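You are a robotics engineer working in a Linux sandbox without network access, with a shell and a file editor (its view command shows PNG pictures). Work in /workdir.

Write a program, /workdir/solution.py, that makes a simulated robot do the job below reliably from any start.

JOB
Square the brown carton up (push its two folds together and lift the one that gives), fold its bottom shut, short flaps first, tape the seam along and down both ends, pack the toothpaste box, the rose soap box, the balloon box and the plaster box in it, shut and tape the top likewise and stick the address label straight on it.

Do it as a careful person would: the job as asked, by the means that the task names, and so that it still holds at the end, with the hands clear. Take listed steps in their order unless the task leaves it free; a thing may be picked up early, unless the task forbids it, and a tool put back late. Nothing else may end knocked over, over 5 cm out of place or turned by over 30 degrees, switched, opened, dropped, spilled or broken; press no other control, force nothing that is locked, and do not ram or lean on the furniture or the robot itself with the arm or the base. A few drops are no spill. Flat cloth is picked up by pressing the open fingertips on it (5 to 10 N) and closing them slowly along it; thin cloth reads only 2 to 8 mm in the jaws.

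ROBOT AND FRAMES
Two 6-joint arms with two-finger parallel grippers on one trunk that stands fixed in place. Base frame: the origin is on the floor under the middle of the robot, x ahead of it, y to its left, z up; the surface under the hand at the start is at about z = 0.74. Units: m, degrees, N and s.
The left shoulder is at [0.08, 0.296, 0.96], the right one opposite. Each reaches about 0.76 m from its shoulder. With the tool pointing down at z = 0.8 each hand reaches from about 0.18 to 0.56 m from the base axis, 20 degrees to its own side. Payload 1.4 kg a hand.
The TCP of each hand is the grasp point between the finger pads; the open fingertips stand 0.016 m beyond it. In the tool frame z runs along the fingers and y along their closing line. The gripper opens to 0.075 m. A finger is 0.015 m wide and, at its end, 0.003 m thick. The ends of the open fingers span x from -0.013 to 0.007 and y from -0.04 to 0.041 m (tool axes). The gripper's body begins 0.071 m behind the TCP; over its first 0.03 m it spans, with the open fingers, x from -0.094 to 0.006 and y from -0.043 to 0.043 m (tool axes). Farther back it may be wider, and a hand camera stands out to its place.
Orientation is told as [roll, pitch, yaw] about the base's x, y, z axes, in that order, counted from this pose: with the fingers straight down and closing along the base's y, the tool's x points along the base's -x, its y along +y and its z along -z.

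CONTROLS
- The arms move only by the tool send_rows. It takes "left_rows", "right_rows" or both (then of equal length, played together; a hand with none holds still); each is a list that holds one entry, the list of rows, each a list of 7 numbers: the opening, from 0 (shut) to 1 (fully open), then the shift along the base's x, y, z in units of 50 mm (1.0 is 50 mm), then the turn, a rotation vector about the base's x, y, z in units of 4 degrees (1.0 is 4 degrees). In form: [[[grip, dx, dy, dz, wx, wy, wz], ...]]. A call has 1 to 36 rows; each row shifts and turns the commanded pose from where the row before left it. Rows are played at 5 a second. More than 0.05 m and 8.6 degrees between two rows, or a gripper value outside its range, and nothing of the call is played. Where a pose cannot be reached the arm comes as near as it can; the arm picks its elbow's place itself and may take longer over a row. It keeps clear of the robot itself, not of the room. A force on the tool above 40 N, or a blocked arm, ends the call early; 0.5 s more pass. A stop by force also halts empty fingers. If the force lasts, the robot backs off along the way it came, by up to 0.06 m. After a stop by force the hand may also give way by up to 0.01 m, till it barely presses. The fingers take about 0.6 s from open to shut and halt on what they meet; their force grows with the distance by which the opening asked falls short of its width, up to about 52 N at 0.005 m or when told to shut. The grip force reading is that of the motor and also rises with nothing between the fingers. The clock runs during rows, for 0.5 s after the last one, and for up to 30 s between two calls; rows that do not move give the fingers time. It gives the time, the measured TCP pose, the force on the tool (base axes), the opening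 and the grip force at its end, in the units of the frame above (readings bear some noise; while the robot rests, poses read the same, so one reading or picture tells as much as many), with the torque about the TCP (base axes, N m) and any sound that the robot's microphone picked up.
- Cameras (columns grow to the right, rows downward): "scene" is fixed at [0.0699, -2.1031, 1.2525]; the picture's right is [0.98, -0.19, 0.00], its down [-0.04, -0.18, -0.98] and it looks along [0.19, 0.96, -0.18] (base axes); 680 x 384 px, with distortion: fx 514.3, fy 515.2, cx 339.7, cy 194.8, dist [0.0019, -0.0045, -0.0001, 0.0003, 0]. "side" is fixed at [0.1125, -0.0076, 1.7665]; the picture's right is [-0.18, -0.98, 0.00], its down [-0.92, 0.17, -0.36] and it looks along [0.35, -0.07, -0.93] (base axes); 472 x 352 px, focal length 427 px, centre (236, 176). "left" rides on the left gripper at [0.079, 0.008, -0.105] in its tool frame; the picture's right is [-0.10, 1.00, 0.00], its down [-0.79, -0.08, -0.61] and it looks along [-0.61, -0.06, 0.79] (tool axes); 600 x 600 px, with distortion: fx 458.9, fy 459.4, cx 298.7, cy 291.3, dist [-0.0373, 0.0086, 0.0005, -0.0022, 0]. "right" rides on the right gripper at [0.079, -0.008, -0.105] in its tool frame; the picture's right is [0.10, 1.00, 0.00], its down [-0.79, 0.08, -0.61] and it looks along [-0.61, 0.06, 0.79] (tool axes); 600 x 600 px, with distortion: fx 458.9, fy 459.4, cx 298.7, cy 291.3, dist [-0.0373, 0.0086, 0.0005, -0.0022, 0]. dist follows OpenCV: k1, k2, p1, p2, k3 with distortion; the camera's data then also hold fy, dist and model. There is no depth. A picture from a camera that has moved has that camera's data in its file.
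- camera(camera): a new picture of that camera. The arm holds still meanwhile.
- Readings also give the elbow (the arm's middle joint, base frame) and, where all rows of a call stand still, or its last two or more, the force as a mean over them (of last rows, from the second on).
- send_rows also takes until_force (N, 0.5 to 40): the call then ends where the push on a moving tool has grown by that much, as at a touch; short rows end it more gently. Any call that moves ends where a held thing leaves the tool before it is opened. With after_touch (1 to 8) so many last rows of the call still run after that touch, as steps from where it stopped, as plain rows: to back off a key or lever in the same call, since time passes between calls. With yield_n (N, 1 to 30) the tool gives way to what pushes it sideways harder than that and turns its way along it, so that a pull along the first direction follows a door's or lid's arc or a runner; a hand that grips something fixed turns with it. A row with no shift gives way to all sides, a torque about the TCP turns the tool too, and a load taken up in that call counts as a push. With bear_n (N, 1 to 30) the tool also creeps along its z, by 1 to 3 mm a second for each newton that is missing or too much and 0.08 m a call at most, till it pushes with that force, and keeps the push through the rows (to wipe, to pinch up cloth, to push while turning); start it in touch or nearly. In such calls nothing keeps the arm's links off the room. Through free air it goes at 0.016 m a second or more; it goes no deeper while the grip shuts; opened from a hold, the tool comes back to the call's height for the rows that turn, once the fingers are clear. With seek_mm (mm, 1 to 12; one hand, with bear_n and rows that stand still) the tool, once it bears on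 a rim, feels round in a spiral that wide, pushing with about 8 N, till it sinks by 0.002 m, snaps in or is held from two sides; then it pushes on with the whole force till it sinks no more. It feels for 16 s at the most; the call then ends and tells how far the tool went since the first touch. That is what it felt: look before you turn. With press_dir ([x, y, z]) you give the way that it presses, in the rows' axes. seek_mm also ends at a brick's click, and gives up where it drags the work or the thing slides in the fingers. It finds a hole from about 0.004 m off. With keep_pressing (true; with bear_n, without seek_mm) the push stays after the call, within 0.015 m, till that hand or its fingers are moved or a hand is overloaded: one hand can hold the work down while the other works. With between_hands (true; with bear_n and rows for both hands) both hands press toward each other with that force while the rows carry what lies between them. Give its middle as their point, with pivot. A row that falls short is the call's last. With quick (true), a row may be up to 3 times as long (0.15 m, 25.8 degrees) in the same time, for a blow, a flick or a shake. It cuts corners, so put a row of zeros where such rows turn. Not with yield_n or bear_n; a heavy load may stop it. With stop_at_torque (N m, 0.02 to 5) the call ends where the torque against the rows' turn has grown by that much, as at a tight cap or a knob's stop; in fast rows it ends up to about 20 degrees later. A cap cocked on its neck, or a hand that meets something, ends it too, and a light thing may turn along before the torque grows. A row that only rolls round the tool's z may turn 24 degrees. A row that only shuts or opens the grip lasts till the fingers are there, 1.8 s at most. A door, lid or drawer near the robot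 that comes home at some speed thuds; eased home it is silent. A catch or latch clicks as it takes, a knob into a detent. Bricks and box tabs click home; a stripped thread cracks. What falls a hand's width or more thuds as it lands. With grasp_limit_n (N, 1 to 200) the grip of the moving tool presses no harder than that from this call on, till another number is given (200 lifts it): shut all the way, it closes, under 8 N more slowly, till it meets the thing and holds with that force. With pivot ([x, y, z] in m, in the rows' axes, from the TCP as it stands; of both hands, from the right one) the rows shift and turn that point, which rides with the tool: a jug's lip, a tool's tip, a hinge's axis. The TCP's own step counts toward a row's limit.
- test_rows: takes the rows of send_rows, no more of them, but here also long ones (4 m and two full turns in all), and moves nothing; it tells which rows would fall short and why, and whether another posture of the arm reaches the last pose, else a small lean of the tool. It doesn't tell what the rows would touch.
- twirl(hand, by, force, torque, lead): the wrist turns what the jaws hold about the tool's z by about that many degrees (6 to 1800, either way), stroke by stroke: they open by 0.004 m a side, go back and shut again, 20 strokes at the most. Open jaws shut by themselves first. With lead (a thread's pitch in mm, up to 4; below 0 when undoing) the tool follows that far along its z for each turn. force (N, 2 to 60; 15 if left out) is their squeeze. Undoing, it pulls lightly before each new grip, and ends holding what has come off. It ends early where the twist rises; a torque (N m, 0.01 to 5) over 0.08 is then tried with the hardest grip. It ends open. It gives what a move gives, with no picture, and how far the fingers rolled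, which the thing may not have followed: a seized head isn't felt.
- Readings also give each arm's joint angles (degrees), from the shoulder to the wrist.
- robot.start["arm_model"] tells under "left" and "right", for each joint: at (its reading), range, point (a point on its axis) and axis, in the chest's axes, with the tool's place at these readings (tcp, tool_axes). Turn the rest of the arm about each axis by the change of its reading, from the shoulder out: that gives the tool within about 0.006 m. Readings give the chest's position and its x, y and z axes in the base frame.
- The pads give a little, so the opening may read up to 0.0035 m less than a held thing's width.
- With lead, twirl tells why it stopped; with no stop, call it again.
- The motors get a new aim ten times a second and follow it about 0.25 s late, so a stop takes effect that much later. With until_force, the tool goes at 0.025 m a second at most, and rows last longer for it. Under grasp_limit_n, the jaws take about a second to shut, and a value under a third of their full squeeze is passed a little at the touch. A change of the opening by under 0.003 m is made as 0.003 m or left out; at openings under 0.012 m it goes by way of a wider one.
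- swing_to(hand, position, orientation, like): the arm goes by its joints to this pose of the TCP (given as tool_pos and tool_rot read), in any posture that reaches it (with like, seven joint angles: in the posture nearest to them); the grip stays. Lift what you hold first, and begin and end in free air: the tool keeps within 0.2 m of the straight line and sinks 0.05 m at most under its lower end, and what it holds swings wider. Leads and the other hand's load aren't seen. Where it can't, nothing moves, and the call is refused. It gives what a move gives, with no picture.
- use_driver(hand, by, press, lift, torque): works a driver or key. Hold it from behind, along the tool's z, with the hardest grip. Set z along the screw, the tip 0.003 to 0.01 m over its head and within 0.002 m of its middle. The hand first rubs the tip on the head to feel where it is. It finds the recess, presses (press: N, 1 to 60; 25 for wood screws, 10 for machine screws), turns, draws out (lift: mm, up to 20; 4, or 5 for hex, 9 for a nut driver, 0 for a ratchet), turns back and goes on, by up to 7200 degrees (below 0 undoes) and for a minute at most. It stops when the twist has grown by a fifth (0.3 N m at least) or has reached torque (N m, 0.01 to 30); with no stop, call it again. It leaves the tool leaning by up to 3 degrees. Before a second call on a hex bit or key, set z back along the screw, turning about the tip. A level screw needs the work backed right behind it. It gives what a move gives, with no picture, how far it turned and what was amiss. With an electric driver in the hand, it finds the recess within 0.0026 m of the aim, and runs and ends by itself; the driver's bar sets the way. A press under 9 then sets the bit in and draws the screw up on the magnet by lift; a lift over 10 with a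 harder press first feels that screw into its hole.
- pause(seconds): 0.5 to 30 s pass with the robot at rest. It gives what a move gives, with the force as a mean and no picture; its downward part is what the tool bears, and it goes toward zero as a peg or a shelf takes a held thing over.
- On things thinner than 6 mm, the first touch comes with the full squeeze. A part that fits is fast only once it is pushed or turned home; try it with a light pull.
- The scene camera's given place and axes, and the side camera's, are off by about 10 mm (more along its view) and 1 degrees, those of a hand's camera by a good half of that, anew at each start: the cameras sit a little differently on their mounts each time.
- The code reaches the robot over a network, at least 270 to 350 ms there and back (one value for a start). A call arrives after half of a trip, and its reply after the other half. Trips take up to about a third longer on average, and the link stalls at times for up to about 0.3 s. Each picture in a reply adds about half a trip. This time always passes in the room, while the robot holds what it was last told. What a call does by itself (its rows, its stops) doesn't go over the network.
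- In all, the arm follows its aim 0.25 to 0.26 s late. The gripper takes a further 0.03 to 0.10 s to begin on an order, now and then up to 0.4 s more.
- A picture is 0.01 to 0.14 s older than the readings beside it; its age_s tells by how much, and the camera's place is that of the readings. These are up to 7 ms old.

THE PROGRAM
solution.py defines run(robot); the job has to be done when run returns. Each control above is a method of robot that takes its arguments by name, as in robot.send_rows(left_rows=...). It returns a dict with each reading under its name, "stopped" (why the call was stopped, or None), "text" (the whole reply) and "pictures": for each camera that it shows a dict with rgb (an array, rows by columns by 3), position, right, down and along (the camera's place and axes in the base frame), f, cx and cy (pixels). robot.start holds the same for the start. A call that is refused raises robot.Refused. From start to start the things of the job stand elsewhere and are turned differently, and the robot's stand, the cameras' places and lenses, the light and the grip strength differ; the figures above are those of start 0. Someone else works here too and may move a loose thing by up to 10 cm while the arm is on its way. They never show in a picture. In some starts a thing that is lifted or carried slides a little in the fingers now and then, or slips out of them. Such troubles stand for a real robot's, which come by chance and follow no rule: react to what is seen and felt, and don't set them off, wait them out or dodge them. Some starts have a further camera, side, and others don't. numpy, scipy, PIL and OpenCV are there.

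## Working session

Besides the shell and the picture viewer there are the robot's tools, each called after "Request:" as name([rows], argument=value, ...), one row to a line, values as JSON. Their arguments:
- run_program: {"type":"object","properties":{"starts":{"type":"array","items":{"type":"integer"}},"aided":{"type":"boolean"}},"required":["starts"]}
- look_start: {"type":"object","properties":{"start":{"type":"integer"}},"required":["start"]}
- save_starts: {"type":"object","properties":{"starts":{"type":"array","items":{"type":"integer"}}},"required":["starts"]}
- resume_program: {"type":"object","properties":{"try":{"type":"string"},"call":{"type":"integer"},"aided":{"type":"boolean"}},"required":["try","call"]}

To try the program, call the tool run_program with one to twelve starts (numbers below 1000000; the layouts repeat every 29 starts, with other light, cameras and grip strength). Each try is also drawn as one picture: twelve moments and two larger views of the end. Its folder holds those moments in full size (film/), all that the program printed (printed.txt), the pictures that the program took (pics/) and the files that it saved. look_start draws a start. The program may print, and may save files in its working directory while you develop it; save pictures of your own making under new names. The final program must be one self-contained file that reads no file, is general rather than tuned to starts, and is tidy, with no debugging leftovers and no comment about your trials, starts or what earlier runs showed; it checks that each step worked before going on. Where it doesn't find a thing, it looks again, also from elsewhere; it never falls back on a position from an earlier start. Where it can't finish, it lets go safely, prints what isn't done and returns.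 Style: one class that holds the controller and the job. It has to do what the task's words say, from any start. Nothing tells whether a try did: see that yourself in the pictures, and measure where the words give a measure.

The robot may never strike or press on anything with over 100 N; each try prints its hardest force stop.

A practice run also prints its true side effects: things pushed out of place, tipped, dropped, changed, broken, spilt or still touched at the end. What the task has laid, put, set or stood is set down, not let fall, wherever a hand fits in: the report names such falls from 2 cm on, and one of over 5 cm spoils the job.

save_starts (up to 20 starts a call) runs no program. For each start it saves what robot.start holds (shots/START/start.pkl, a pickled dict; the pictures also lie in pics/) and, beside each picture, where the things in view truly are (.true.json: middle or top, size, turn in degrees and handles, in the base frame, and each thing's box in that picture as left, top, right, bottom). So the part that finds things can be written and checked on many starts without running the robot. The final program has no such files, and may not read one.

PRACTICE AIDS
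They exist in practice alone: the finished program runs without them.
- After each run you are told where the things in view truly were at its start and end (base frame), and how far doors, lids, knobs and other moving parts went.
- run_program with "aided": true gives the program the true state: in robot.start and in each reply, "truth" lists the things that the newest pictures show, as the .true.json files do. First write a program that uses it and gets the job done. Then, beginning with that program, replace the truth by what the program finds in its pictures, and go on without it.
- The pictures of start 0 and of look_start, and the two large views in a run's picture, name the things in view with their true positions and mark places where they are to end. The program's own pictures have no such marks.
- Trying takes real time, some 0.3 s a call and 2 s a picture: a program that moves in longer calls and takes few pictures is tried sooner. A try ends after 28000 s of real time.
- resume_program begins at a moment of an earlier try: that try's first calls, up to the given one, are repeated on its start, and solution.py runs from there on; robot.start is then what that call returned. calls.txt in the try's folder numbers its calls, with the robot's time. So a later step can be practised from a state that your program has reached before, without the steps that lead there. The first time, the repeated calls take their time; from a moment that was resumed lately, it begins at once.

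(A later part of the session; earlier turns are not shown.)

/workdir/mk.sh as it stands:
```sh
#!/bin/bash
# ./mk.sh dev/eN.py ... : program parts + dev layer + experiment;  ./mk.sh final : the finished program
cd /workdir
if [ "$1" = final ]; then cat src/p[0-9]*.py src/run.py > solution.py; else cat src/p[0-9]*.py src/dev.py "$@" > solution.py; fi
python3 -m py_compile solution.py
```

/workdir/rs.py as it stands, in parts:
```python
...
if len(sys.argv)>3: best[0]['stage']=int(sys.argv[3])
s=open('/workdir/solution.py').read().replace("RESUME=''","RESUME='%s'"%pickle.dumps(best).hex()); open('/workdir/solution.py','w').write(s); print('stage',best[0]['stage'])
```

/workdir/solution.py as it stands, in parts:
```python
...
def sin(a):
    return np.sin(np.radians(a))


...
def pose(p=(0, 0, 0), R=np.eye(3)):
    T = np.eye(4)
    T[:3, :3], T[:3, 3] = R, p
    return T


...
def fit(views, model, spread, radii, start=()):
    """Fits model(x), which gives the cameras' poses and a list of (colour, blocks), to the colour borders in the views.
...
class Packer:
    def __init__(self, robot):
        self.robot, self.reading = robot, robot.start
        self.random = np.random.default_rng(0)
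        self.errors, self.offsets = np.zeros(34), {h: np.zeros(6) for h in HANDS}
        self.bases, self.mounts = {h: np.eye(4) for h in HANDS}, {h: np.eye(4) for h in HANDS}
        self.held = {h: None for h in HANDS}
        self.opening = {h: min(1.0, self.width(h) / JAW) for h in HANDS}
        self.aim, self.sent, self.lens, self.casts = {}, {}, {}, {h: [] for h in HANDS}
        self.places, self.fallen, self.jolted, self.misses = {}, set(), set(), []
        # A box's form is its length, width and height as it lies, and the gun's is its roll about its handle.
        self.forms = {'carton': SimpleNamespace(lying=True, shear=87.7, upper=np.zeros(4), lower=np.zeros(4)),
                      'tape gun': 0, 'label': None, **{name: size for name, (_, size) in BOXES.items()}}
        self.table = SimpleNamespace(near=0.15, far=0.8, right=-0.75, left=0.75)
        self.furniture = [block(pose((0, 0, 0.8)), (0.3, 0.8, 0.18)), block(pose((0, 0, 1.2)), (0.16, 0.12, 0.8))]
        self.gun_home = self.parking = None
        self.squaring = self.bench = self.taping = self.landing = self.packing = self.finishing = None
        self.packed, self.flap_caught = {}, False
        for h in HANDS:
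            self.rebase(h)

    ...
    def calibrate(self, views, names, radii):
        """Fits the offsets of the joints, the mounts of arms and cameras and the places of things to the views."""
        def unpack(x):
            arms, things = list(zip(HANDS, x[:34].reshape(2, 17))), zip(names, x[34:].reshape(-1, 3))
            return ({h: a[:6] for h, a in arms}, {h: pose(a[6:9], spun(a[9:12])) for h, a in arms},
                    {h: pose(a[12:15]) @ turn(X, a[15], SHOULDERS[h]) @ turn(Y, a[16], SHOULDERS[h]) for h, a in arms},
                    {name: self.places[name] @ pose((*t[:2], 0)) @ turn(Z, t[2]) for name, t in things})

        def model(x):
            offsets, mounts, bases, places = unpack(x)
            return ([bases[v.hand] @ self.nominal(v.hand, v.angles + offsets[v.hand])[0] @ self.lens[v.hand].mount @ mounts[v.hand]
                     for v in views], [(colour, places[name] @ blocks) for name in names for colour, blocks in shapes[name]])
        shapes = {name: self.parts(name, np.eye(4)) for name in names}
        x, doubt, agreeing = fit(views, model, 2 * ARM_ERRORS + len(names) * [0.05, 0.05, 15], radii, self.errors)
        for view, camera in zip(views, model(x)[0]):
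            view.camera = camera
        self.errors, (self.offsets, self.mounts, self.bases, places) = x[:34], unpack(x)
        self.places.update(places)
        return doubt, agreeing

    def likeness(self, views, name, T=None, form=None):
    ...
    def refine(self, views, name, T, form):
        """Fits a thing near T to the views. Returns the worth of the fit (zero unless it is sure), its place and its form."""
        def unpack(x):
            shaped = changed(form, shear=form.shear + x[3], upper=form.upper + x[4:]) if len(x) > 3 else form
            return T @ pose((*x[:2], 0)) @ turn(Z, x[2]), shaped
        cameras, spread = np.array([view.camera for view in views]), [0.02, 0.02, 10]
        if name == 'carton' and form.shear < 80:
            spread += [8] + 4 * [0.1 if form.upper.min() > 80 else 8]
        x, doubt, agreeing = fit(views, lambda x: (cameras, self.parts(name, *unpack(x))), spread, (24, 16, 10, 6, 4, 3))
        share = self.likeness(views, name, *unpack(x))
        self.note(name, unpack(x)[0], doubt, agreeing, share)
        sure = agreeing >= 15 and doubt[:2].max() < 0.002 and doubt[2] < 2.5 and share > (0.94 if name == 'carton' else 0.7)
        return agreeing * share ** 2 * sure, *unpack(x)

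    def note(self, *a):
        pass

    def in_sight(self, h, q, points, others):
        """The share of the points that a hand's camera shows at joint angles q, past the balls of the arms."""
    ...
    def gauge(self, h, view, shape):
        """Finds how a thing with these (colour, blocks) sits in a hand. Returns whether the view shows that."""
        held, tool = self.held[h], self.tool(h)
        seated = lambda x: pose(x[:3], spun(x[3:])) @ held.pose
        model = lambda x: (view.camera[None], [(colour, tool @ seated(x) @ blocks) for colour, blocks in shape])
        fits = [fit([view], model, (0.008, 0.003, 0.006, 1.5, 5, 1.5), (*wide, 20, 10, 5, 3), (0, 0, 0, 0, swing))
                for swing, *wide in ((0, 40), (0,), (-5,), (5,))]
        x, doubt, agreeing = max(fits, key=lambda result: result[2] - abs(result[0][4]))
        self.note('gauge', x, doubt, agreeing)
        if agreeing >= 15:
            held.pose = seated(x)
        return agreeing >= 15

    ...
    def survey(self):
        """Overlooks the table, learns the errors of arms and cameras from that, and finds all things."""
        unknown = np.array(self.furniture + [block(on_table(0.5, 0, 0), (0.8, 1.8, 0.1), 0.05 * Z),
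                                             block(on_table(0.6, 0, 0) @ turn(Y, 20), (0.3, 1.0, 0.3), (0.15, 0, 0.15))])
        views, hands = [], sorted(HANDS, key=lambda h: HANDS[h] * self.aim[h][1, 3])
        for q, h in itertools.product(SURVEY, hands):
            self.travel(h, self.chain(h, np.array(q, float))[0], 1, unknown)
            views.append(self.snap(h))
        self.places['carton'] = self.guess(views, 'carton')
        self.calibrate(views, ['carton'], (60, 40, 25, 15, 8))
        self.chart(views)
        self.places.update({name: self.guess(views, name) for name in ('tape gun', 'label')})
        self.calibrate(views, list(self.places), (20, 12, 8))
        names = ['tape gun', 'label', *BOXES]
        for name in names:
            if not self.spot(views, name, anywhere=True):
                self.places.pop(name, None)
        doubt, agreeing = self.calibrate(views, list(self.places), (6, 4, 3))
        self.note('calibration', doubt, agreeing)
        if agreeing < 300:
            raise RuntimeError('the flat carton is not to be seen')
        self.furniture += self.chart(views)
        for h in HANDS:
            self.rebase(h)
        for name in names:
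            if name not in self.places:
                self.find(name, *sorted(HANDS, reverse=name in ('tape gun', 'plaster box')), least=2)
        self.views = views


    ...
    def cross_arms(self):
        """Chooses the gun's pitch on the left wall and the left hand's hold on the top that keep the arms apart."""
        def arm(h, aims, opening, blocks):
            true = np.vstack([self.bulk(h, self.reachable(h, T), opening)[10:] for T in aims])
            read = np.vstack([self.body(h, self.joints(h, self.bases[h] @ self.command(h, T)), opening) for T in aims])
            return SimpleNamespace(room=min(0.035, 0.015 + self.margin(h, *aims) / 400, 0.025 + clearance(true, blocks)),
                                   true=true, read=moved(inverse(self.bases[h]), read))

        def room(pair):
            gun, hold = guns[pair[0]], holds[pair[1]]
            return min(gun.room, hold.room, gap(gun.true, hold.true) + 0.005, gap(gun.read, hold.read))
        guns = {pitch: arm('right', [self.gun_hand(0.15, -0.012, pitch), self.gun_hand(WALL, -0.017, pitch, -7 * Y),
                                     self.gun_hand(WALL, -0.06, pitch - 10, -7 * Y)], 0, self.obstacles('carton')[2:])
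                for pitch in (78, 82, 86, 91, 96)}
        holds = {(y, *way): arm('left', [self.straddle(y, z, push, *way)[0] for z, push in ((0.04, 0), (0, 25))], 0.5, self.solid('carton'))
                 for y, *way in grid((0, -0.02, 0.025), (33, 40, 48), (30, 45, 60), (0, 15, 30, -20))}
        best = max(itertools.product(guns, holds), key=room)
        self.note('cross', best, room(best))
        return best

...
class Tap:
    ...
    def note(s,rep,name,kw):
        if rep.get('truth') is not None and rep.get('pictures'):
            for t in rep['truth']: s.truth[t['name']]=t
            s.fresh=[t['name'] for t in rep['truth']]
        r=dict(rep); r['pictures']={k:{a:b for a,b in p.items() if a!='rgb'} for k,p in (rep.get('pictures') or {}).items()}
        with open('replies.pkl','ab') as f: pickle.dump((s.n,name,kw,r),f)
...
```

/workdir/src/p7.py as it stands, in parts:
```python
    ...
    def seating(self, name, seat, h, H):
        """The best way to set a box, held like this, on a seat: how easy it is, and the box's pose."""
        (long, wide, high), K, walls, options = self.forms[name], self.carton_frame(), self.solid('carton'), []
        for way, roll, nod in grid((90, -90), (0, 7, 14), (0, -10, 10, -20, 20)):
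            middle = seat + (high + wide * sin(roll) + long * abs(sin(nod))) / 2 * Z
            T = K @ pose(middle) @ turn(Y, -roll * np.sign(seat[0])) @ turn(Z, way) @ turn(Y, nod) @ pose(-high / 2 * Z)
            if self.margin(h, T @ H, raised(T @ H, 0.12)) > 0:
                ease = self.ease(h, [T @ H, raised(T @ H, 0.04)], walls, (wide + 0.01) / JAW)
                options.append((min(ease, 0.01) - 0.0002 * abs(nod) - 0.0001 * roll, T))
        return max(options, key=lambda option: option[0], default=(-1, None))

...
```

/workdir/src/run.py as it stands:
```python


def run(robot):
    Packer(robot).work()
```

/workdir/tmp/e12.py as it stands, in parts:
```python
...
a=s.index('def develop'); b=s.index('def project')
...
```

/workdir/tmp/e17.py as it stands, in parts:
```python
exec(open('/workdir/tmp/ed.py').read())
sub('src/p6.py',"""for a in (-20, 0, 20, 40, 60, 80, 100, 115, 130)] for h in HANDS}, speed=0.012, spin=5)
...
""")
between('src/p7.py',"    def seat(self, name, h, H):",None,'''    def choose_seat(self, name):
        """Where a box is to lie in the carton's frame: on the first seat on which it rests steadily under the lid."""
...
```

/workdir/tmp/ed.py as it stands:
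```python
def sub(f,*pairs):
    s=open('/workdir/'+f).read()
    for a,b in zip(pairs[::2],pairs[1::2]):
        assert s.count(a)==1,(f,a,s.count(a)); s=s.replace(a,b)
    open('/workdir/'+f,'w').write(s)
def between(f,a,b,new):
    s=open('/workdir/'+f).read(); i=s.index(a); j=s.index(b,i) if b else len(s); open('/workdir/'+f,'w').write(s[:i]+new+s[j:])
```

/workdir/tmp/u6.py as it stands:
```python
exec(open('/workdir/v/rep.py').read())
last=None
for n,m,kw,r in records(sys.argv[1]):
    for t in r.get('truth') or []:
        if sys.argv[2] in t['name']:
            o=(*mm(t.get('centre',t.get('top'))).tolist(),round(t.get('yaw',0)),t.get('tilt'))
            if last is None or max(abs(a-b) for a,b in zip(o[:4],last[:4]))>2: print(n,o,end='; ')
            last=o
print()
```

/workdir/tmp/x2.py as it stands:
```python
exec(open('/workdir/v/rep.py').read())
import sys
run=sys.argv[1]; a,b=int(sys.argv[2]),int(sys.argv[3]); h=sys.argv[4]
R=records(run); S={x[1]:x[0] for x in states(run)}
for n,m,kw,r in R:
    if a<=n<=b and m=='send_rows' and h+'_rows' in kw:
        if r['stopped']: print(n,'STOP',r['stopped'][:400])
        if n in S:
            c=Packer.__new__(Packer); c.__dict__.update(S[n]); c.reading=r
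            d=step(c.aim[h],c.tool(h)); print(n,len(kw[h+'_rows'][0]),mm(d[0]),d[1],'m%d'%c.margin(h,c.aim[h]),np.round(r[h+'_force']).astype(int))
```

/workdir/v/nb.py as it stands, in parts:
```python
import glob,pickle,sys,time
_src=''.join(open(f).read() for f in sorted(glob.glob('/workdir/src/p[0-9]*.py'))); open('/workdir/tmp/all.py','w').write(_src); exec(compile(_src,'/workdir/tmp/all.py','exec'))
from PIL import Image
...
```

```bash
cd /workdir && cut -c1-170 runs/094_start22/log.txt | grep -v " carton \[" | head -50; sed -n '/== 7/,/== 8/p' runs/092_start22/log.txt | cut -c1-170;  cat src/p4.py
```

```text
== 11 fold the top shut #430 t1032
     form -1 [-3  1  7  2] bbf:90 btf:5 ftf:-0 lbf:90 ltf:1 rbf:90 rtf:1 rw:89
   #437 confirm carton 1.00 0.0 [2 1] 0.6
     form -1 [-1  1  6  1] bbf:90 btf:5 ftf:-0 lbf:90 ltf:1 rbf:90 rtf:1 rw:89
   #450 confirm carton 1.00 150.81685871909178 [0 0] 0.5
   #451 drag [30 32]
Trying to fold the top shut: a short flap is caught on a long one.
     fold_three:1459<fold_flaps:1485<guarded:1994<<lambda>:2002 #452
     form -1 [-1  1  4  2] bbf:90 btf:5 ftf:-0 lbf:90 ltf:2 rtf:1 rw:89
   #467 confirm carton 0.99 134.85078752176102 [ 0 -3] -0.5
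   #468 spread l tip[353 -98 903] F[4 1 0] w0 r tip[ 548 -120  902] F[-8  0  1] w0 bbf:90 btf:-15 fbf:90 ftf:-12 lbf:90 ltf:2 rbf:90 rtf:1
     form -0 [-1  1 -2  2] bbf:90 btf:-2 ftf:-1 lbf:90 ltf:2 rbf:90 rtf:1 rw:89
   #478 confirm carton 0.99 174.6892112497149 [-2 -5] -0.2
   #479 drag [4 1]
   #483 shorts l tip[480 -23 808] F[ 0 -1  3] w0 r tip[ 501 -167  831] F[0 1 3] w0 bbf:90 btf:-2 fbf:90 ftf:-1 ltf:133 rtf:101
   #486 resync right [7 6 8] [-2.5  0.6  1.9]
   #489 bridge l tip[476 -31 829] F[ 1 -2  1] w0 r tip[444 -51 832] F[1 0 2] w0 bbf:90 btf:-2 fbf:90 ftf:-1 ltf:111 rtf:101
   #493 lean l tip[494 -15 877] F[2 2 8] w3 r tip[443 -51 832] F[0 0 4] w0 bbf:90 btf:-2 fbf:90 ftf:46 ltf:100 rtf:101
   #498 near l tip[473 -14 873] F[4 1 7] w31 r tip[418 -68 840] F[ 0  2 21] w0 bbf:90 btf:90 fbf:90 ftf:54 ltf:90 rtf:90
   #500 drag [11  0]
   #501 drag [13  1]
   #502 drag [3 0]
   #503 drag [-1  0]
   #503 far l tip[448 -16 844] F[ 0 -1 17] w56 r tip[418 -69 839] F[ 1  2 21] w0 bbf:90 btf:90 fbf:90 ftf:90 ltf:90 rtf:90
     form -1 [51 85 52 86] bbf:90 btf:52 fbf:90 ftf:51 lbf:90 ltf:88 rtf:88 rw:89
done
== 7 pack the toothpaste box #324 t755
   #328 carton [401 -31] 7 err [ 0 -9]-0.8 sd 0.3 0.1 n 402 ev 1.00
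     form -1 [-1  2  5  2] bbf:90 btf:5 ftf:-1 ltf:1 rbf:90 rtf:1 rw:89
   #332 carton [403 -31] 7 err [ 2 -9]-2.6 sd 2.7 0.2 n 86 ev 1.00
   #332 confirm carton 1.00 0.0 [2 0] 0.1
   #341 carton [399 -29] 0 err [ 0 -7]-1.0 sd 0.3 0.1 n 325 ev 1.00
     form -0 [-2  1  7  2] btf:5 ftf:-1 lbf:90 ltf:1 rbf:90 rtf:1 rw:89
   #349 gauge [-3  0  4] [-0.  -0.1 -0. ] sd [0.6 0.4 0.9] [1.3 0.9 0.8] 12
   #351 carton [393 -36] -0 err [ -6 -14]-1.6 sd 10.1 0.7 n 27 ev 0.95
   #351 confirm carton 0.81 0.0 [-7 -7] -0.6
   #356 carton [402 -30] 0 err [ 3 -8]-1.0 sd 0.2 0.1 n 315 ev 0.96
     form -0 [-1  1  5  2] bbf:90 btf:5 ftf:-1 lbf:90 ltf:1 rtf:1 rw:89
   !! #362 reach left -13 [435 -49 967] [ 46  63  13  87  93 -45]
== 8 pack the rose soap box #365 t874

    # ---------------------------------------------------------------- taking and putting

    def grips(self, name, hands=('right', 'left'), tilts=(0,)):
        """The ways (hand, its pose in the thing's frame, opening) to take a box across its width or the gun by its handle."""
        form = self.forms[name]
        if name in BOXES:
            tip, width = max(0.007, form[2] - 0.019) * Z, form[1] + 0.022
            holds = grid(sorted(range(-30, 46, 5), key=abs), (0, -0.018, 0.018), (0, 180))
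        else:
            tip, width = (-0.052, HANDLE[1] * cos(form), 0.006), 0.049
            holds = ((30, 0, 180), (0, 0, 0), (45, 0, 180), (15, 0, 0), (-15, 0, 0), (27, 0, 0))
        return [(h, pose(tip + abs(tilt) / 2500 * Z) @ turn(Z, way) @ turn(X, tilt, 0.015 * Z) @ pose(off * X) @ turn(Y, lean)
                 @ tip_at((0, 0, 0), -Z, x=X), min(1.0, width / JAW + abs(tilt) / 80))
                for tilt in tilts for lean, off, way in holds for h in hands]

    def pick_ease(self, name, grip, T=None):
        """How well a thing can be taken with a grip, where it is or at T; a grip that has failed there counts for less."""
        h, H, opening = grip
        T = (self.places[name] if T is None else T) @ H
        failures = sum(close_to(T, other, 0.012, 18) for other in self.misses)
        return min(0.012, self.ease(h, [T, raised(T, 0.05)], self.obstacles(name), opening)) - 0.006 * failures

    def take(self, name, plan, squeeze=None):
        """Grips a thing in the way that plan() gives and lifts it. Returns the hand."""
        width, force, weight = (self.forms[name][1], 9, 0.5) if name in BOXES else (0.022, 200, 4.7)
        for _ in range(6):
            h, H, opening = plan()
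            expected = self.places[name]
            self.bring(**{h: (raised(expected @ H, 0.06), opening)})
            view = self.snap(h)
            if not (name in BOXES and self.spot([view], name) or self.still_there([view], name)):
                self.find(name, h, self.other(h))
            elif close_to(expected, self.places[name], 0.012, 8):
                T, balls = self.places[name] @ H, balls_at(spots(self.solid(name, np.eye(4)), 0.03, 0.9), 0.004)
                self.go(h, raised(T, 0.04))
                if self.feel(h, T, 10) < 0.008 and self.grip(h, width, squeeze or force):
                    seat = inverse(self.tool(h)) @ self.places.pop(name)
                    self.held[h] = SimpleNamespace(name=name, pose=turn(X, -wrap(bearing(seat[1:3, 1]), 180)) @ seat,
                                                   width=self.width(h), weight=weight, balls=balls, origin=T @ inverse(H))
                    self.go(h, raised(T, 0.06), speed=0.015)
                    self.check_hold(h)
                    return h
                self.misses.append(T)
                self.set_jaws(h, opening)
                self.go(h, raised(T, 0.06))
        raise RuntimeError(f'the {name} cannot be gripped')

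    def holds(self, h):
        return self.held[h] is not None and self.width(h) > 0.6 * self.held[h].width

    def check_hold(self, h):
        if not self.holds(h):
            raise RuntimeError(f'the {self.held[h].name} has slipped out')

    def put(self, h, T, above=0.06):
        """Sets what a hand holds down at T, coming straight from above, and lets go of it."""
        held = self.held[h]
        goal = T @ inverse(held.pose)
        self.bring(**{h: (raised(goal, above), 0)})
        self.check_hold(h)
        way = [raised(goal, z) for z in np.linspace(above, 0.035, 4)]
        self.go(h, way[1:], speed=0.015)
        trim = pose(step(self.tool(h), way[-1])[0] * (0.7, 0.7, 1))
        self.feel(h, trim @ raised(goal, -0.002), 5)
        self.places[held.name], self.held[h] = T, None
        self.set_jaws(h, min(1.0, (held.width + 0.011) / JAW))
        self.go(h, way[::-1], speed=0.02)

    def pull_in(self, name):
        """Draws a thing that lies too far off for any grip nearer, with a shut hand that presses on it."""
        top = apply(self.places[name], self.forms[name][2] * Z if name in BOXES else ROLL + 0.026 * Z)
        h = min(HANDS, key=lambda h: length(top - SHOULDERS[h]))
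        out, blocks = unit((top - SHOULDERS[h]) * (1, 1, 0)), self.obstacles(name)
        if (top - SHOULDERS[h]) @ out < 0.5 or max(self.pick_ease(name, grip) for grip in self.grips(name)) > -0.004:
            return
        T = max((tip_at(top, sin(lean) * out - cos(lean) * Z, x=level(bearing(out) + roll)) for lean, roll in grid(range(20, 66, 9), (180, 90, -90))),
                key=lambda T: min(0.004, self.ease(h, [T], blocks, 0)))
        shape, others = self.solid(name), balls_at(spots(blocks[2:], 0.03), 0)
        shift = max((-0.11 * level(bearing(out) + turned) for turned in (0, 25, -25, 50, -50)),
                    key=lambda shift: min(0.02, clearance(others, pose(shift) @ shape), self.support((top + shift)[None]) - 0.08))
        press = (5 if name in BOXES else 14) * -Z
        self.bring(**{h: (raised(T, 0.05), 0)})
        self.confirm(name, h)
        self.feel(h, raised(T, -0.008), 5)
        T = self.tool(h)
        self.go(h, [self.pushing(h, np.eye(4), pose(k * shift) @ T, press) for k in (0, 0.5, 1)], speed=0.008)
        self.go(h, raised(pose(shift) @ T, 0.07))
        self.places[name] = pose(0.7 * shift) @ self.places[name]
        self.find(name, h, self.other(h))
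        self.note('at', 'pulled', name)

    def stow(self, name, wanted, reserved=NOWHERE):
        """Sets a thing down outside the reserved room, where it is easily taken again with one of the wanted grips."""
        chosen = SimpleNamespace()
        for _ in range(2):
            self.pull_in(name)

        def plan():
            start, picks = self.places[name], []
            for h in HANDS:
                rated = [(min(0.008, self.pick_ease(name, grip)), grip) for grip in self.grips(name, [h], (0, -20, 20))]
                picks += [pick for pick in sorted(rated, key=lambda entry: -entry[0])[:4] if pick[0] > -0.02]
            places = grid(np.arange(0.25, 0.7, 0.025), np.arange(-0.625, 0.65, 0.025), range(0, 360, 30))
            places = sorted(((0.3 * min(room, 0.03) - 0.006 * length(T[:3, 3] - start[:3, 3]), T) for room, T in
                             self.free_places(name, places, reserved, self.obstacles(name)) if room > 0.008), key=lambda e: -e[0])
            reaches = lambda T, grips: any(self.margin(h, T @ H) > 3 for h, H, _ in grips)
            places = (entry for entry in places if reaches(entry[1], wanted) and reaches(entry[1], (grip for _, grip in picks)))
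            rated = []
            for worth, T in itertools.islice(places, 300):
                worth += max(self.pick_ease(name, grip, T) for grip in wanted)
                rated += [(worth + 2 * ease + self.pick_ease(name, grip, T), grip, T) for ease, grip in picks]
            if not rated:
                raise RuntimeError(f'there is no way to set the {name} aside')
            _, grip, chosen.place = max(rated, key=lambda entry: entry[0])
            return grip
        self.put(self.take(name, plan), chosen.place)

    def carry_gun(self, goal):
        """Brings the gun to a place unless it lies there, by way of another one where no grip suits both ends."""
        name, stowed = 'tape gun', False
        ease = lambda grip: min(0.008, self.pick_ease(name, grip), self.pick_ease(name, grip, goal))
        plan = lambda: max(self.grips(name), key=ease)
        for tries in range(6):
            start = self.find(name, 'right', 'left')
            if self.forms[name]:
                self.turn_gun_over()
            elif close_to(start, goal, 0.02 + 0.003 * tries, 10 + tries):
                return
            elif stowed or ease(plan()) > -0.004:
                self.put(self.take(name, plan), goal)
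            else:
                self.stow(name, sorted(self.grips(name), key=lambda grip: -self.pick_ease(name, grip, goal))[:2])
                stowed = True
        raise RuntimeError('the tape gun cannot be put in its place')

    def turn_gun_over(self):
        """Lifts the gun by its handle's end, so lightly that it swings in the fingers, and lays it down on its other side."""
        name, end, nose = 'tape gun', HANDLE - 0.047 * X, np.array([0.155, 0, 0.01])
        hand = lambda way, lean: turn(Y, lean) @ turn(Z, way) @ DOWN
        grips = [(h, pose((end[0], -end[1], 0.02)) @ hand(way, lean), 0.65) for lean in (0, 20, -20) for way in (0, 180) for h in HANDS]
        plan = lambda: max(grips, key=lambda grip: min(0.005, self.pick_ease(name, grip)))
        if self.pick_ease(name, plan()) < 0:
            self.stow(name, grips[:4])
        h = self.take(name, plan, 16)
        held, upright = self.held[h], aimed(self.aim[h][:3, 3], -Z, x=self.aim[h][:3, 0])
        inward = unit((SHOULDERS[h] - upright[:3, 3]) * (1, 1, 0))
        top = max((pose(0.23 * Z + back * inward) @ upright @ turn(Y, lean) for back, lean in grid((0, 0.05, 0.1), (0, 15, -15, 30, -30))),
                  key=lambda T: min(2, self.margin(h, T)))
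        self.go(h, [raised(self.aim[h], 0.06), top], speed=0.015)
        self.set_jaws(h, 0, grasp_limit_n=200)
        self.check_hold(h)
        held.pose = inverse(top) @ pose(top[:3, 3], held.origin[:3, :3]) @ turn(Z, 180) @ turn(Y, 102) @ pose(-end)
        held.balls = balls_at(spots(self.solid(name, np.eye(4), 0), 0.03, 0.9), 0.02)
        blocks, way, rated = self.obstacles(), 180 * (held.origin[:3, 0] @ upright[:3, 0] < 0), []
        for steep, lean in grid((68, 52), (0, -25)):
            ends = turn(Y, steep) @ inverse(held.pose), hand(way, lean)
            arc = np.array([pose(apply(turn(Y, steep * (1 - k), nose), end), blend(*ends, k)[:3, :3]) for k in np.linspace(0, 1, 6)])
            places = [place for place in grid(np.arange(0.3, 0.66, 0.04), HANDS[h] * np.arange(0, 0.61, 0.04), range(0, 360, 20))
                      if self.margin(h, *(on_table(*place) @ arc[::5])) > 0]
            rated += [(min(room, 0.02, 0.01 + self.ease(h, T @ arc, blocks, 0.6)), T, arc)
                      for room, T in self.free_places(name, places, NOWHERE, blocks) if room > 0.005]
        if not rated:
            raise RuntimeError('there is no room to turn the tape gun over')
        _, place, arc = max(rated, key=lambda entry: entry[0])
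        held.origin = place
        self.travel(h, raised(place @ arc[0], 0.04))
        self.feel(h, raised(place @ arc[0], -0.02), 4)
        self.set_jaws(h, 0, grasp_limit_n=12)
        self.note('at', 'on its nose', 'gun')
        self.go(h, list(place @ arc[1:]), speed=0.012)
        self.places[name], self.forms[name], self.held[h] = place, 0, None
        self.set_jaws(h, 0.65)
        self.go(h, raised(self.aim[h], 0.08))
        self.fallen.add(name)

    # ---------------------------------------------------------------- making room

    def choose_places(self):
        """Chooses where the carton is to lie for squaring, and where to stand for each later step."""
        near, fixed = self.table.near, self.obstacles('carton', 'tape gun', *BOXES)
        self.gun_home, self.bench = self.places['tape gun'], on_table(max(0.455, near + 0.105), -0.11, -2)
        self.taping = on_table(self.bench[0, 3] + 0.005, -0.12, 5)
        self.packing = on_table(max(0.4, near + 0.075), -0.03, 0)

        def for_squaring(T):
            hands = self.squaring_hands(T)
            return min(0.02, clearance(balls_at(spots(self.solid('carton', T), 0.05), 0), fixed),
                       *(self.ease(h, poses, fixed, 0) for h, poses in hands.items())) - 0.05 * abs(T[0, 3] - 0.45) - 0.02 * abs(T[1, 3] + 0.05)
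        self.squaring = max((on_table(x, y, 0) for x, y in grid(max(0.41, near + 0.09) + np.arange(0, 0.05, 0.02),
                                                                np.arange(-0.15, 0, 0.02))), key=for_squaring)
        self.landing = max((self.packing @ on_table(*place) @ pose(-TABLE * Z) for place in
                            grid((0, 0.02, 0.04), (0, -0.03, -0.06), (0, 5, 10, 15, 20))),
                           key=lambda T: min(0.015, *(self.ease(h, poses, fixed, 1) for h, poses in self.landing_hands(T).items()))
                           - 0.0001 * bearing(T[:, 0]) - 0.02 * length(T[:3, 3] - self.packing[:3, 3]))
        shut = SimpleNamespace(lying=False, shear=0, upper=np.full(4, 90), lower=np.full(4, 90))
        gun = np.vstack([balls_at(spots(self.solid('tape gun'), 0.03), 0),
                         self.body('right', self.reachable('right', self.gun_home @ self.grips('tape gun')[0][1]), 0.65)])
        self.finishing = max((pose((x, y, 0)) @ self.taping for y, x in grid((0, 0.04, 0.08, 0.12), (0, -0.03))),
                             key=lambda T: min(0.035, clearance(gun, self.parts('carton', T, shut)[0][1])))

    def reserved(self):
        """Balls that fill the room which the carton and the hands will need close to the table."""
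        flat = [blend(self.places['carton'], self.squaring, k) for k in (0, 0.5, 1)]
        floors = [block(T, (0.27, 0.41, 0.002)) for T in flat] + [block(self.squaring, (0.27, 0.26, 0.002), -0.05 * Y)]
        floors += [block(T, (0.2, 0.27, 0.002)) for T in (self.bench, self.taping, self.packing, self.landing, self.finishing)]
        arms = [self.body(h, self.reachable(h, T), 0.9 * (k == 1 and h == 'left'))
                for k, hands in enumerate((self.squaring_hands(self.squaring), self.landing_hands(self.landing)))
                for h, poses in hands.items() for T in poses]
        balls = np.vstack([balls_at(spots(floors, 0.03) + 0.01 * Z, 0), *arms])
        return balls[balls[:, 2] - balls[:, 3] < TABLE + 0.09]

    def support(self, points):
        """How far the points stay from the table's edges."""
        table = self.table
        return min((points[:, 0] - table.near).min(), (points[:, 1] - table.right).min(), (table.left - points[:, 1]).min())

    def free_places(self, name, places, balls, blocks):
        """The places for a thing, with the room that it has there, best first."""
        shape = self.solid(name, np.eye(4), None if name in BOXES else 0)
        points = spots(shape, 0.04)
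        feet = points[points[:, 0] > -0.01] if name == 'tape gun' else 0.8 * points
        for T in (on_table(*place) for place in places):
            room = self.support(apply(T, feet)) + 0.005
            if room > 0 and (room := min(room, clearance(balls, T @ shape))) > 0:
                yield min(room, clearance(balls_at(apply(T, points), 0), blocks)), T

    def choose_parking(self):
        """Chooses a place for the gun that is out of the way, and where it can be taken both for carrying and for taping."""
        fixed, grips = self.obstacles('carton', 'tape gun', *BOXES), [H for _, H, _ in self.grips('tape gun', ['right'])[:2]]
        places = [place for place in grid(np.arange(0.3, 0.66, 0.02), np.arange(-0.62, -0.3, 0.02), range(40, 111, 10))
                  if self.margin('right', *(raised(on_table(*place) @ H, z) for H in grips for z in (0, 0.05))) > 3]
        rated = [(min(room, 0.03, 1.5 * self.ease('right', [T @ H for H in grips], fixed, 0.65)), T)
                 for room, T in self.free_places('tape gun', places, self.reserved(), fixed)]
        if not rated:
            raise RuntimeError('there is no room to lay the tape gun aside')
        self.parking = max(rated, key=lambda entry: entry[0])[1]

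    def make_room(self):
        """Moves the gun and any box that is in the way of the work aside."""
        if self.parking is None:
            self.choose_places()
            self.choose_parking()
        hands = [self.body(h, self.reachable(h, self.parking @ H), opening) for h, H, opening in self.grips('tape gun', ['right'])[:2]]
        reserved = np.vstack([self.reserved(), *hands, balls_at(spots(self.solid('tape gun', self.parking, 0), 0.03), 0.005)])
        for name in BOXES:
            if clearance(reserved, self.solid(name)) < 0.01:
                self.stow(name, self.grips(name, ['right' if SEATS[name][1] > 0 else 'left'])[:2], reserved)
        self.carry_gun(self.parking)
```

```bash
cd /workdir && python3 tmp/x2.py 092_start22 356 365 left | cut -c1-260; python3 tmp/u6.py 092_start22 "toothpaste box" | tail -12 | cut -c1-400
```

```text
358 34 [ 1 -2  2] [-0.6 -0.2  0.3] m1 [0 0 0]
359 2 [ 1 -2  1] [-0.5 -0.1  0.3] m1 [ 0  0 -1]
360 9 [ 0 -1  0] [-0.   0.1  0.2] m35 [-3  3 -2]
361 10 [ 0 -2  1] [-0.   0.1  0.2] m39 [ 0  0 -1]
362 2 [ 0 -1  0] [-0.2  0.   0.3] m39 [-1  1  1]
363 11 [ 1 -1  1] [-1.1 -1.2  0. ] m-12 [-2  2  0]
364 11 [ 1  0 -1] [-0.4  0.1  0.4] m9 [ 1 -2  0]
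0 (582, 357, 756, 169, 0); 348 (581, 355, 814, 168, 0); 350 (443, -26, 955, 97, 24); 352 (303, 426, 1051, -154, 15); 355 (254, 29, 1001, -171, 31); 358 (446, -28, 956, 97, 23); 360 (436, -31, 827, 96, 24); 361 (437, -31, 791, 96, 24); 362 (436, -25, 763, 98, 0); 440 (491, -105, 763, 96, 0); 451 (507, -107, 763, 97, 0); 455 (507, -104, 763, 97, 0); 456 (505, -101, 763, 96, 0); 468 (500, -103, 763, 
```

```bash
cd /workdir && cat > tmp/e1.py <<'EOF'
exec(open('/workdir/tmp/ed.py').read())
sub('src/p7.py',
"""            middle = seat + (high + wide * sin(roll) + long * abs(sin(nod))) / 2 * Z
            T = K @ pose(middle) @""","""            rise = (wide * sin(roll) + long * abs(sin(nod))) / 2
            T = K @ pose(seat + (high / 2 + rise) * Z) @""",
"min(ease, 0.01) - 0.0002 * abs(nod) - 0.0001 * roll, T","min(ease, 0.01) - 0.28 * rise, T")
EOF
python3 tmp/e1.py
cat > final.py <<'EOF'
#!/usr/bin/env python3
# builds the finished program from src/, without the dev hooks
import re,glob,ast
s=''.join(open(f).read() for f in sorted(glob.glob('/workdir/src/p[0-9]*.py'))+['/workdir/src/run.py'])
def sub(a,b):
    global s
    assert s.count(a)==1,(a,s.count(a)); s=s.replace(a,b)
sub("    def note(self, *a):\n        pass\n\n","")
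s=re.sub(r"^ *self\.note\(.*\n","",s,flags=re.M)
sub("        self.views = views\n","")
sub("        x, doubt, agreeing = fit(views, model, 2 * ARM","        x, _, agreeing = fit(views, model, 2 * ARM")
sub("        return doubt, agreeing\n","        return agreeing\n")
sub("""        doubt, agreeing = self.calibrate(views, list(self.places), (6, 4, 3))
        if agreeing < 300:""","""        if self.calibrate(views, list(self.places), (6, 4, 3)) < 300:""")
sub("x, doubt, agreeing = max(fits","x, _, agreeing = max(fits")
sub("""        best = max(itertools.product(guns, holds), key=room)
        return best
""","""        return max(itertools.product(guns, holds), key=room)
""")
open('/workdir/solution.py','w').write(s)
tree=ast.parse(s)
for f in ast.walk(tree):
    if isinstance(f,ast.FunctionDef):
        names=[n for n in ast.walk(f) if isinstance(n,ast.Name)]
        un={n.id for n in names if isinstance(n.ctx,ast.Store)}|{a.arg for a in f.args.args}
        un-={n.id for n in names if isinstance(n.ctx,ast.Load)}|{'_','self'}
        if un: print('unused in',f.name,un)
        if len(re.findall(r'\b'+f.name+r'\b',s))<2 and f.name not in('run','__init__'): print('never called',f.name)
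for n in tree.body:
    if isinstance(n,ast.Assign):
        for t in ast.walk(n.targets[0]):
            if isinstance(t,ast.Name) and len(re.findall(r'\b'+t.id+r'\b',s))<2: print('unused constant',t.id)
print(len(s.splitlines()),'lines; longest',max(map(len,s.splitlines())))
EOF
chmod +x final.py && sed -i 's#cat src/p\[0-9\]\*.py src/run.py > solution.py#./final.py#' mk.sh && ./mk.sh final
```

```text
1875 lines; longest 154
```

Request:
run_program(starts=[1015,1016,1017,1018])

```text
start 1015: the program ran to its end; ended at 1405 s after 549 calls; force stops 0; side effects: none; picture: runs/095_start1015/film.png
truly, at the start (base frame, m): brown carton middle [0.502, 0.022, 0.742], turned -89.0 degrees; toothpaste box middle [0.342, 0.232, 0.756], turned -73.0 degrees; brown carton inside top [0.457, 0.021, 0.828], turned -89.0 degrees; rose soap box middle [0.446, 0.234, 0.755], turned -101.0 degrees; balloon box middle [0.358, 0.373, 0.758], turned -102.0 degrees; plaster box middle [0.464, -0.362, 0.753], turned -76.0 degrees; address label middle [0.596, 0.235, 0.815], turned -59.0 degrees; brown carton left bottom flap middle [0.411, 0.055, 0.749], turned to 0.0 degrees (shut 90.0, open 0.0); brown carton front bottom flap middle [0.408, 0.02, 0.742], turned to 0.0 degrees (shut 90.0, open 0.0); brown carton left wall middle [0.501, 0.057, 0.749], turned to 2.0 degrees (shut 90.0, open 0.0); brown carton back bottom flap middle [0.412, -0.15, 0.752], turned to 0.0 degrees (shut 90.0, open 0.0); brown carton right bottom flap middle [0.416, -0.185, 0.745], turned to -0.0 degrees (shut 90.0, open 0.0); label feeder middle [0.619, 0.249, 0.777], turned -59.0 degrees; brown carton left top flap middle [0.591, 0.059, 0.749], turned to 0.0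 degrees (shut 90.0, open 0.0); brown carton back wall middle [0.505, -0.148, 0.752], turned to 178.0 degrees (shut 90.0, open 0.0); brown carton right wall middle [0.506, -0.183, 0.745], turned to 2.0 degrees (shut 90.0, open 0.0)
truly, at the end (base frame, m): brown carton middle [0.541, -0.106, 0.792], turned -87.0 degrees; toothpaste box middle [0.491, -0.118, 0.763], turned -88.0 degrees; brown carton inside top [0.454, -0.111, 0.748], turned -87.0 degrees; rose soap box middle [0.43, -0.159, 0.762], turned 95.0 degrees; balloon box middle [0.458, -0.149, 0.796], turned 94.0 degrees; plaster box middle [0.428, -0.061, 0.76], turned 93.0 degrees; address label middle [0.415, -0.113, 0.845], turned -175.0 degrees; blue tape gun middle [0.475, -0.489, 0.769], turned -13.0 degrees; brown carton right top flap middle [0.458, -0.191, 0.839], turned to 90.0 degrees (shut 90.0, open 0.0); brown carton right wall middle [0.461, -0.234, 0.792], turned to 89.0 degrees (shut 90.0, open 0.0); brown carton back top flap middle [0.411, -0.116, 0.843], turned to 90.3 degrees (shut 90.0, open 0.0); brown carton back wall middle [0.367, -0.118, 0.792], turned to 91.0 degrees (shut 90.0, open 0.0); brown carton front top flap middle [0.498, -0.108, 0.843], turned to 90.2 degrees (shut 90.0, open 0.0); label feeder middle [0.619, 0.249, 0.777], turned -59.0 degrees
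truly, parts that move: brown carton left bottom flap turns from 90 (shut) to 0 (open) degrees: 0 at the start, 0 to 133.1 on the way, 89.7 at the end; brown carton front bottom flap turns from 90 (shut) to 0 (open) degrees: 0 at the start, -0.3 to 90.3 on the way, 90 at the end; brown carton left wall turns from 90 (shut) to 0 (open) degrees: 2 at the start, 2 to 135 on the way, 89 at the end; brown carton back bottom flap turns from 90 (shut) to 0 (open) degrees: 0 at the start, -9.9 to 90.1 on the way, 90 at the end; brown carton right bottom flap turns from 90 (shut) to 0 (open) degrees: -0 at the start, -0.1 to 130 on the way, 89.7 at the end; brown carton left top flap turns from 90 (shut) to 0 (open) degrees: 0 at the start, 0 to 134.1 on the way, 90 at the end; brown carton back wall turns from 90 (shut) to 0 (open) degrees: 178 at the start, 45 to 178 on the way, 91 at the end; brown carton right wall turns from 90 (shut) to 0 (open) degrees: 2 at the start, 2 to 135 on the way, 89 at the end
The job is done.

start 1016: the program ran to its end; ended at 1294 s after 517 calls; force stops 0; side effects: none; picture: runs/095_start1016/film.png
truly, at the start (base frame, m): brown carton middle [0.516, 0.106, 0.742], turned -81.0 degrees; toothpaste box middle [0.383, 0.313, 0.756], turned 67.0 degrees; brown carton inside top [0.472, 0.099, 0.828], turned -81.0 degrees; rose soap box middle [0.494, 0.371, 0.755], turned 114.0 degrees; balloon box middle [0.538, 0.529, 0.758], turned -38.0 degrees; plaster box middle [0.38, -0.24, 0.753], turned -81.0 degrees; address label middle [0.617, 0.338, 0.815], turned -95.0 degrees; brown carton front bottom flap middle [0.423, 0.092, 0.742], turned to 0.0 degrees (shut 90.0, open 0.0); brown carton back bottom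 flap middle [0.449, -0.076, 0.752], turned to 0.0 degrees (shut 90.0, open 0.0); brown carton left bottom flap middle [0.422, 0.127, 0.749], turned to 0.0 degrees (shut 90.0, open 0.0); brown carton right bottom flap middle [0.458, -0.111, 0.745], turned to -0.0 degrees (shut 90.0, open 0.0); brown carton back wall middle [0.542, -0.062, 0.752], turned to 178.0 degrees (shut 90.0, open 0.0); brown carton left wall middle [0.511, 0.14, 0.749], turned to 2.0 degrees (shut 90.0, open 0.0); brown carton right wall middle [0.547, -0.097, 0.745], turned to 2.0 degrees (shut 90.0, open 0.0); brown carton front top flap middle [0.609, 0.12, 0.742], turned to 0.0 degrees (shut 90.0, open 0.0); brown carton left top flap middle [0.599, 0.154, 0.749], turned to 0.0 degrees (shut 90.0, open 0.0)
truly, at the end (base frame, m): brown carton middle [0.53, -0.1, 0.792], turned -87.0 degrees; toothpaste box middle [0.483, -0.106, 0.763], turned 96.0 degrees; brown carton inside top [0.443, -0.105, 0.748], turned -87.0 degrees; rose soap box middle [0.423, -0.147, 0.762], turned -86.0 degrees; balloon box middle [0.445, -0.14, 0.796], turned -88.0 degrees; plaster box middle [0.417, -0.052, 0.76], turned 92.0 degrees; address label middle [0.402, -0.108, 0.845], turned -178.0 degrees; brown carton right top flap middle [0.447, -0.183, 0.839], turned to 90.0 degrees (shut 90.0, open 0.0); brown carton right wall middle [0.449, -0.227, 0.792], turned to 89.7 degrees (shut 90.0, open 0.0); brown carton back top flap middle [0.4, -0.107, 0.843], turned to 90.3 degrees (shut 90.0, open 0.0); brown carton back wall middle [0.357, -0.109, 0.792], turned to 90.3 degrees (shut 90.0, open 0.0); blue tape gun middle [0.572, -0.327, 0.769], turned 6.0 degrees; brown carton front top flap middle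 [0.487, -0.102, 0.843], turned to 90.2 degrees (shut 90.0, open 0.0); label feeder middle [0.643, 0.336, 0.777], turned -95.0 degrees
truly, parts that move: brown carton front bottom flap turns from 90 (shut) to 0 (open) degrees: 0 at the start, -1.2 to 90.3 on the way, 90 at the end; brown carton back bottom flap turns from 90 (shut) to 0 (open) degrees: 0 at the start, -5.1 to 90.3 on the way, 90 at the end; brown carton left bottom flap turns from 90 (shut) to 0 (open) degrees: 0 at the start, 0 to 131.8 on the way, 89.7 at the end; brown carton right bottom flap turns from 90 (shut) to 0 (open) degrees: -0 at the start, -0.1 to 132.3 on the way, 89.7 at the end; brown carton back wall turns from 90 (shut) to 0 (open) degrees: 178 at the start, 45 to 178 on the way, 90.3 at the end; brown carton left wall turns from 90 (shut) to 0 (open) degrees: 2 at the start, 2 to 135 on the way, 89.7 at the end; brown carton right wall turns from 90 (shut) to 0 (open) degrees: 2 at the start, 2 to 135 on the way, 89.7 at the end; brown carton front top flap turns from 90 (shut) to 0 (open) degrees: 0 at the start, -0.9 to 90.3 on the way, 90.2 at the end
The job is done.

start 1017: the program ran to its end; ended at 1301 s after 518 calls; force stops 0; side effects: none; picture: runs/095_start1017/film.png
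truly, at the start (base frame, m): brown carton middle [0.51, 0.113, 0.742], turned -91.0 degrees; toothpaste box middle [0.421, 0.342, 0.756], turned 71.0 degrees; brown carton inside top [0.466, 0.114, 0.828], turned -91.0 degrees; rose soap box middle [0.598, 0.325, 0.755], turned 151.0 degrees; balloon box middle [0.571, 0.469, 0.758], turned 32.0 degrees; plaster box middle [0.428, -0.28, 0.753], turned -104.0 degrees; address label middle [0.713, 0.322, 0.815], turned -80.0 degrees; brown carton back bottom flap middle [0.412, -0.055, 0.752], turned to 0.0 degrees (shut 90.0, open 0.0); brown carton left bottom flap middle [0.421, 0.15, 0.749], turned to 0.0 degrees (shut 90.0, open 0.0); brown carton right bottom flap middle [0.415, -0.09, 0.745], turned to -0.0 degrees (shut 90.0, open 0.0); brown carton front bottom flap middle [0.416, 0.115, 0.742], turned to 0.0 degrees (shut 90.0, open 0.0); brown carton left wall middle [0.511, 0.148, 0.749], turned to 2.0 degrees (shut 90.0, open 0.0); brown carton back wall middle [0.506, -0.057, 0.752], turned to 178.0 degrees (shut 90.0, open 0.0); brown carton right wall middle [0.505, -0.092, 0.745], turned to 2.0 degrees (shut 90.0, open 0.0); brown carton left top flap middle [0.601, 0.146, 0.749], turned to 0.0 degrees (shut 90.0, open 0.0); brown carton back top flap middle [0.6, -0.059, 0.752], turned to 0.0 degrees (shut 90.0, open 0.0)
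truly, at the end (base frame, m): brown carton middle [0.542, -0.101, 0.792], turned -87.0 degrees; toothpaste box middle [0.494, -0.108, 0.763], turned 91.0 degrees; brown carton inside top [0.455, -0.105, 0.748], turned -87.0 degrees; rose soap box middle [0.434, -0.15, 0.762], turned 92.0 degrees; balloon box middle [0.454, -0.143, 0.796], turned -87.0 degrees; plaster box middle [0.431, -0.052, 0.76], turned 92.0 degrees; address label middle [0.418, -0.109, 0.845], turned -177.0 degrees; brown carton right top flap middle [0.458, -0.185, 0.839], turned to 90.0 degrees (shut 90.0, open 0.0); brown carton right wall middle [0.46, -0.228, 0.792], turned to 89.2 degrees (shut 90.0, open 0.0); brown carton back top flap middle [0.411, -0.109, 0.843], turned to 90.3 degrees (shut 90.0, open 0.0); brown carton back wall middle [0.368, -0.111, 0.792], turned to 90.8 degrees (shut 90.0, open 0.0); brown carton front top flap middle [0.498, -0.103, 0.843], turned to 90.2 degrees (shut 90.0, open 0.0)
truly, parts that move: brown carton back bottom flap turns from 90 (shut) to 0 (open) degrees: 0 at the start, -5.3 to 90.3 on the way, 90 at the end; brown carton left bottom flap turns from 90 (shut) to 0 (open) degrees: 0 at the start, 0 to 129.9 on the way, 89.7 at the end; brown carton right bottom flap turns from 90 (shut) to 0 (open) degrees: -0 at the start, -0.2 to 134 on the way, 89.7 at the end; brown carton front bottom flap turns from 90 (shut) to 0 (open) degrees: 0 at the start, -1.2 to 90.3 on the way, 90 at the end; brown carton left wall turns from 90 (shut) to 0 (open) degrees: 2 at the start, 2 to 135 on the way, 89.2 at the end; brown carton back wall turns from 90 (shut) to 0 (open) degrees: 178 at the start, 45 to 178 on the way, 90.8 at the end; brown carton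 right wall turns from 90 (shut) to 0 (open) degrees: 2 at the start, 2 to 135 on the way, 89.2 at the end; brown carton left top flap turns from 90 (shut) to 0 (open) degrees: 0 at the start, 0 to 133.1 on the way, 90 at the end
The job is done.

start 1018: the program ran to its end; ended at 1375 s after 537 calls; force stops 0; side effects: none; picture: runs/095_start1018/film.png
truly, at the start (base frame, m): brown carton middle [0.45, -0.005, 0.742], turned -90.0 degrees; toothpaste box middle [0.31, 0.191, 0.756], turned 104.0 degrees; brown carton inside top [0.405, -0.005, 0.828], turned -90.0 degrees; rose soap box middle [0.419, 0.245, 0.755], turned 168.0 degrees; balloon box middle [0.351, 0.367, 0.758], turned 138.0 degrees; plaster box middle [0.335, -0.37, 0.753], turned -93.0 degrees; address label middle [0.535, 0.24, 0.815], turned -90.0 degrees; brown carton back bottom flap middle [0.356, -0.175, 0.752], turned to 0.0 degrees (shut 90.0, open 0.0); brown carton right bottom flap middle [0.36, -0.21, 0.745], turned to -0.0 degrees (shut 90.0, open 0.0); brown carton front bottom flap middle [0.356, -0.005, 0.742], turned to 0.0 degrees (shut 90.0, open 0.0); brown carton left bottom flap middle [0.36, 0.03, 0.749], turned to 0.0 degrees (shut 90.0, open 0.0); brown carton back wall middle [0.45, -0.175, 0.752], turned to 178.0 degrees (shut 90.0, open 0.0); brown carton right wall middle [0.45, -0.21, 0.745], turned to 2.0 degrees (shut 90.0, open 0.0); brown carton left wall middle [0.45, 0.03, 0.749], turned to 2.0 degrees (shut 90.0, open 0.0); brown carton back top flap middle [0.544, -0.175, 0.752], turned to 0.0 degrees (shut 90.0, open 0.0); brown carton right top flap middle [0.54, -0.21, 0.745], turned to -0.0 degrees (shut 90.0,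 open 0.0)
truly, at the end (base frame, m): toothpaste box middle [0.477, -0.111, 0.763], turned -88.0 degrees; brown carton inside top [0.44, -0.107, 0.748], turned -88.0 degrees; rose soap box middle [0.416, -0.156, 0.762], turned 95.0 degrees; balloon box middle [0.44, -0.144, 0.796], turned 91.0 degrees; plaster box middle [0.414, -0.056, 0.76], turned 93.0 degrees; address label middle [0.402, -0.111, 0.845], turned -177.0 degrees; brown carton right top flap middle [0.442, -0.187, 0.839], turned to 90.0 degrees (shut 90.0, open 0.0); blue tape gun middle [0.491, -0.443, 0.769], turned 10.0 degrees; brown carton right wall middle [0.444, -0.23, 0.792], turned to 88.9 degrees (shut 90.0, open 0.0); brown carton back top flap middle [0.397, -0.112, 0.843], turned to 90.3 degrees (shut 90.0, open 0.0); brown carton back wall middle [0.353, -0.113, 0.792], turned to 91.1 degrees (shut 90.0, open 0.0); label feeder middle [0.561, 0.24, 0.777], turned -90.0 degrees; brown carton front top flap middle [0.484, -0.105, 0.843], turned to 90.2 degrees (shut 90.0, open 0.0)
truly, parts that move: brown carton back bottom flap turns from 90 (shut) to 0 (open) degrees: 0 at the start, -7.6 to 90.3 on the way, 90 at the end; brown carton right bottom flap turns from 90 (shut) to 0 (open) degrees: -0 at the start, -0.1 to 130.1 on the way, 89.7 at the end; brown carton front bottom flap turns from 90 (shut) to 0 (open) degrees: 0 at the start, -0.7 to 90.3 on the way, 90 at the end; brown carton left bottom flap turns from 90 (shut) to 0 (open) degrees: 0 at the start, 0 to 128.5 on the way, 89.7 at the end; brown carton back wall turns from 90 (shut) to 0 (open) degrees: 178 at the start, 45 to 178 on the way, 91.1 at the end; brown carton right wall turns from 90 (shut) to 0 (open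) degrees: 2 at the start, 2 to 135 on the way, 88.9 at the end; brown carton left wall turns from 90 (shut) to 0 (open) degrees: 2 at the start, 2 to 135 on the way, 88.9 at the end; brown carton back top flap turns from 90 (shut) to 0 (open) degrees: 0 at the start, -0.6 to 90.3 on the way, 90.3 at the end
The job is done.
```

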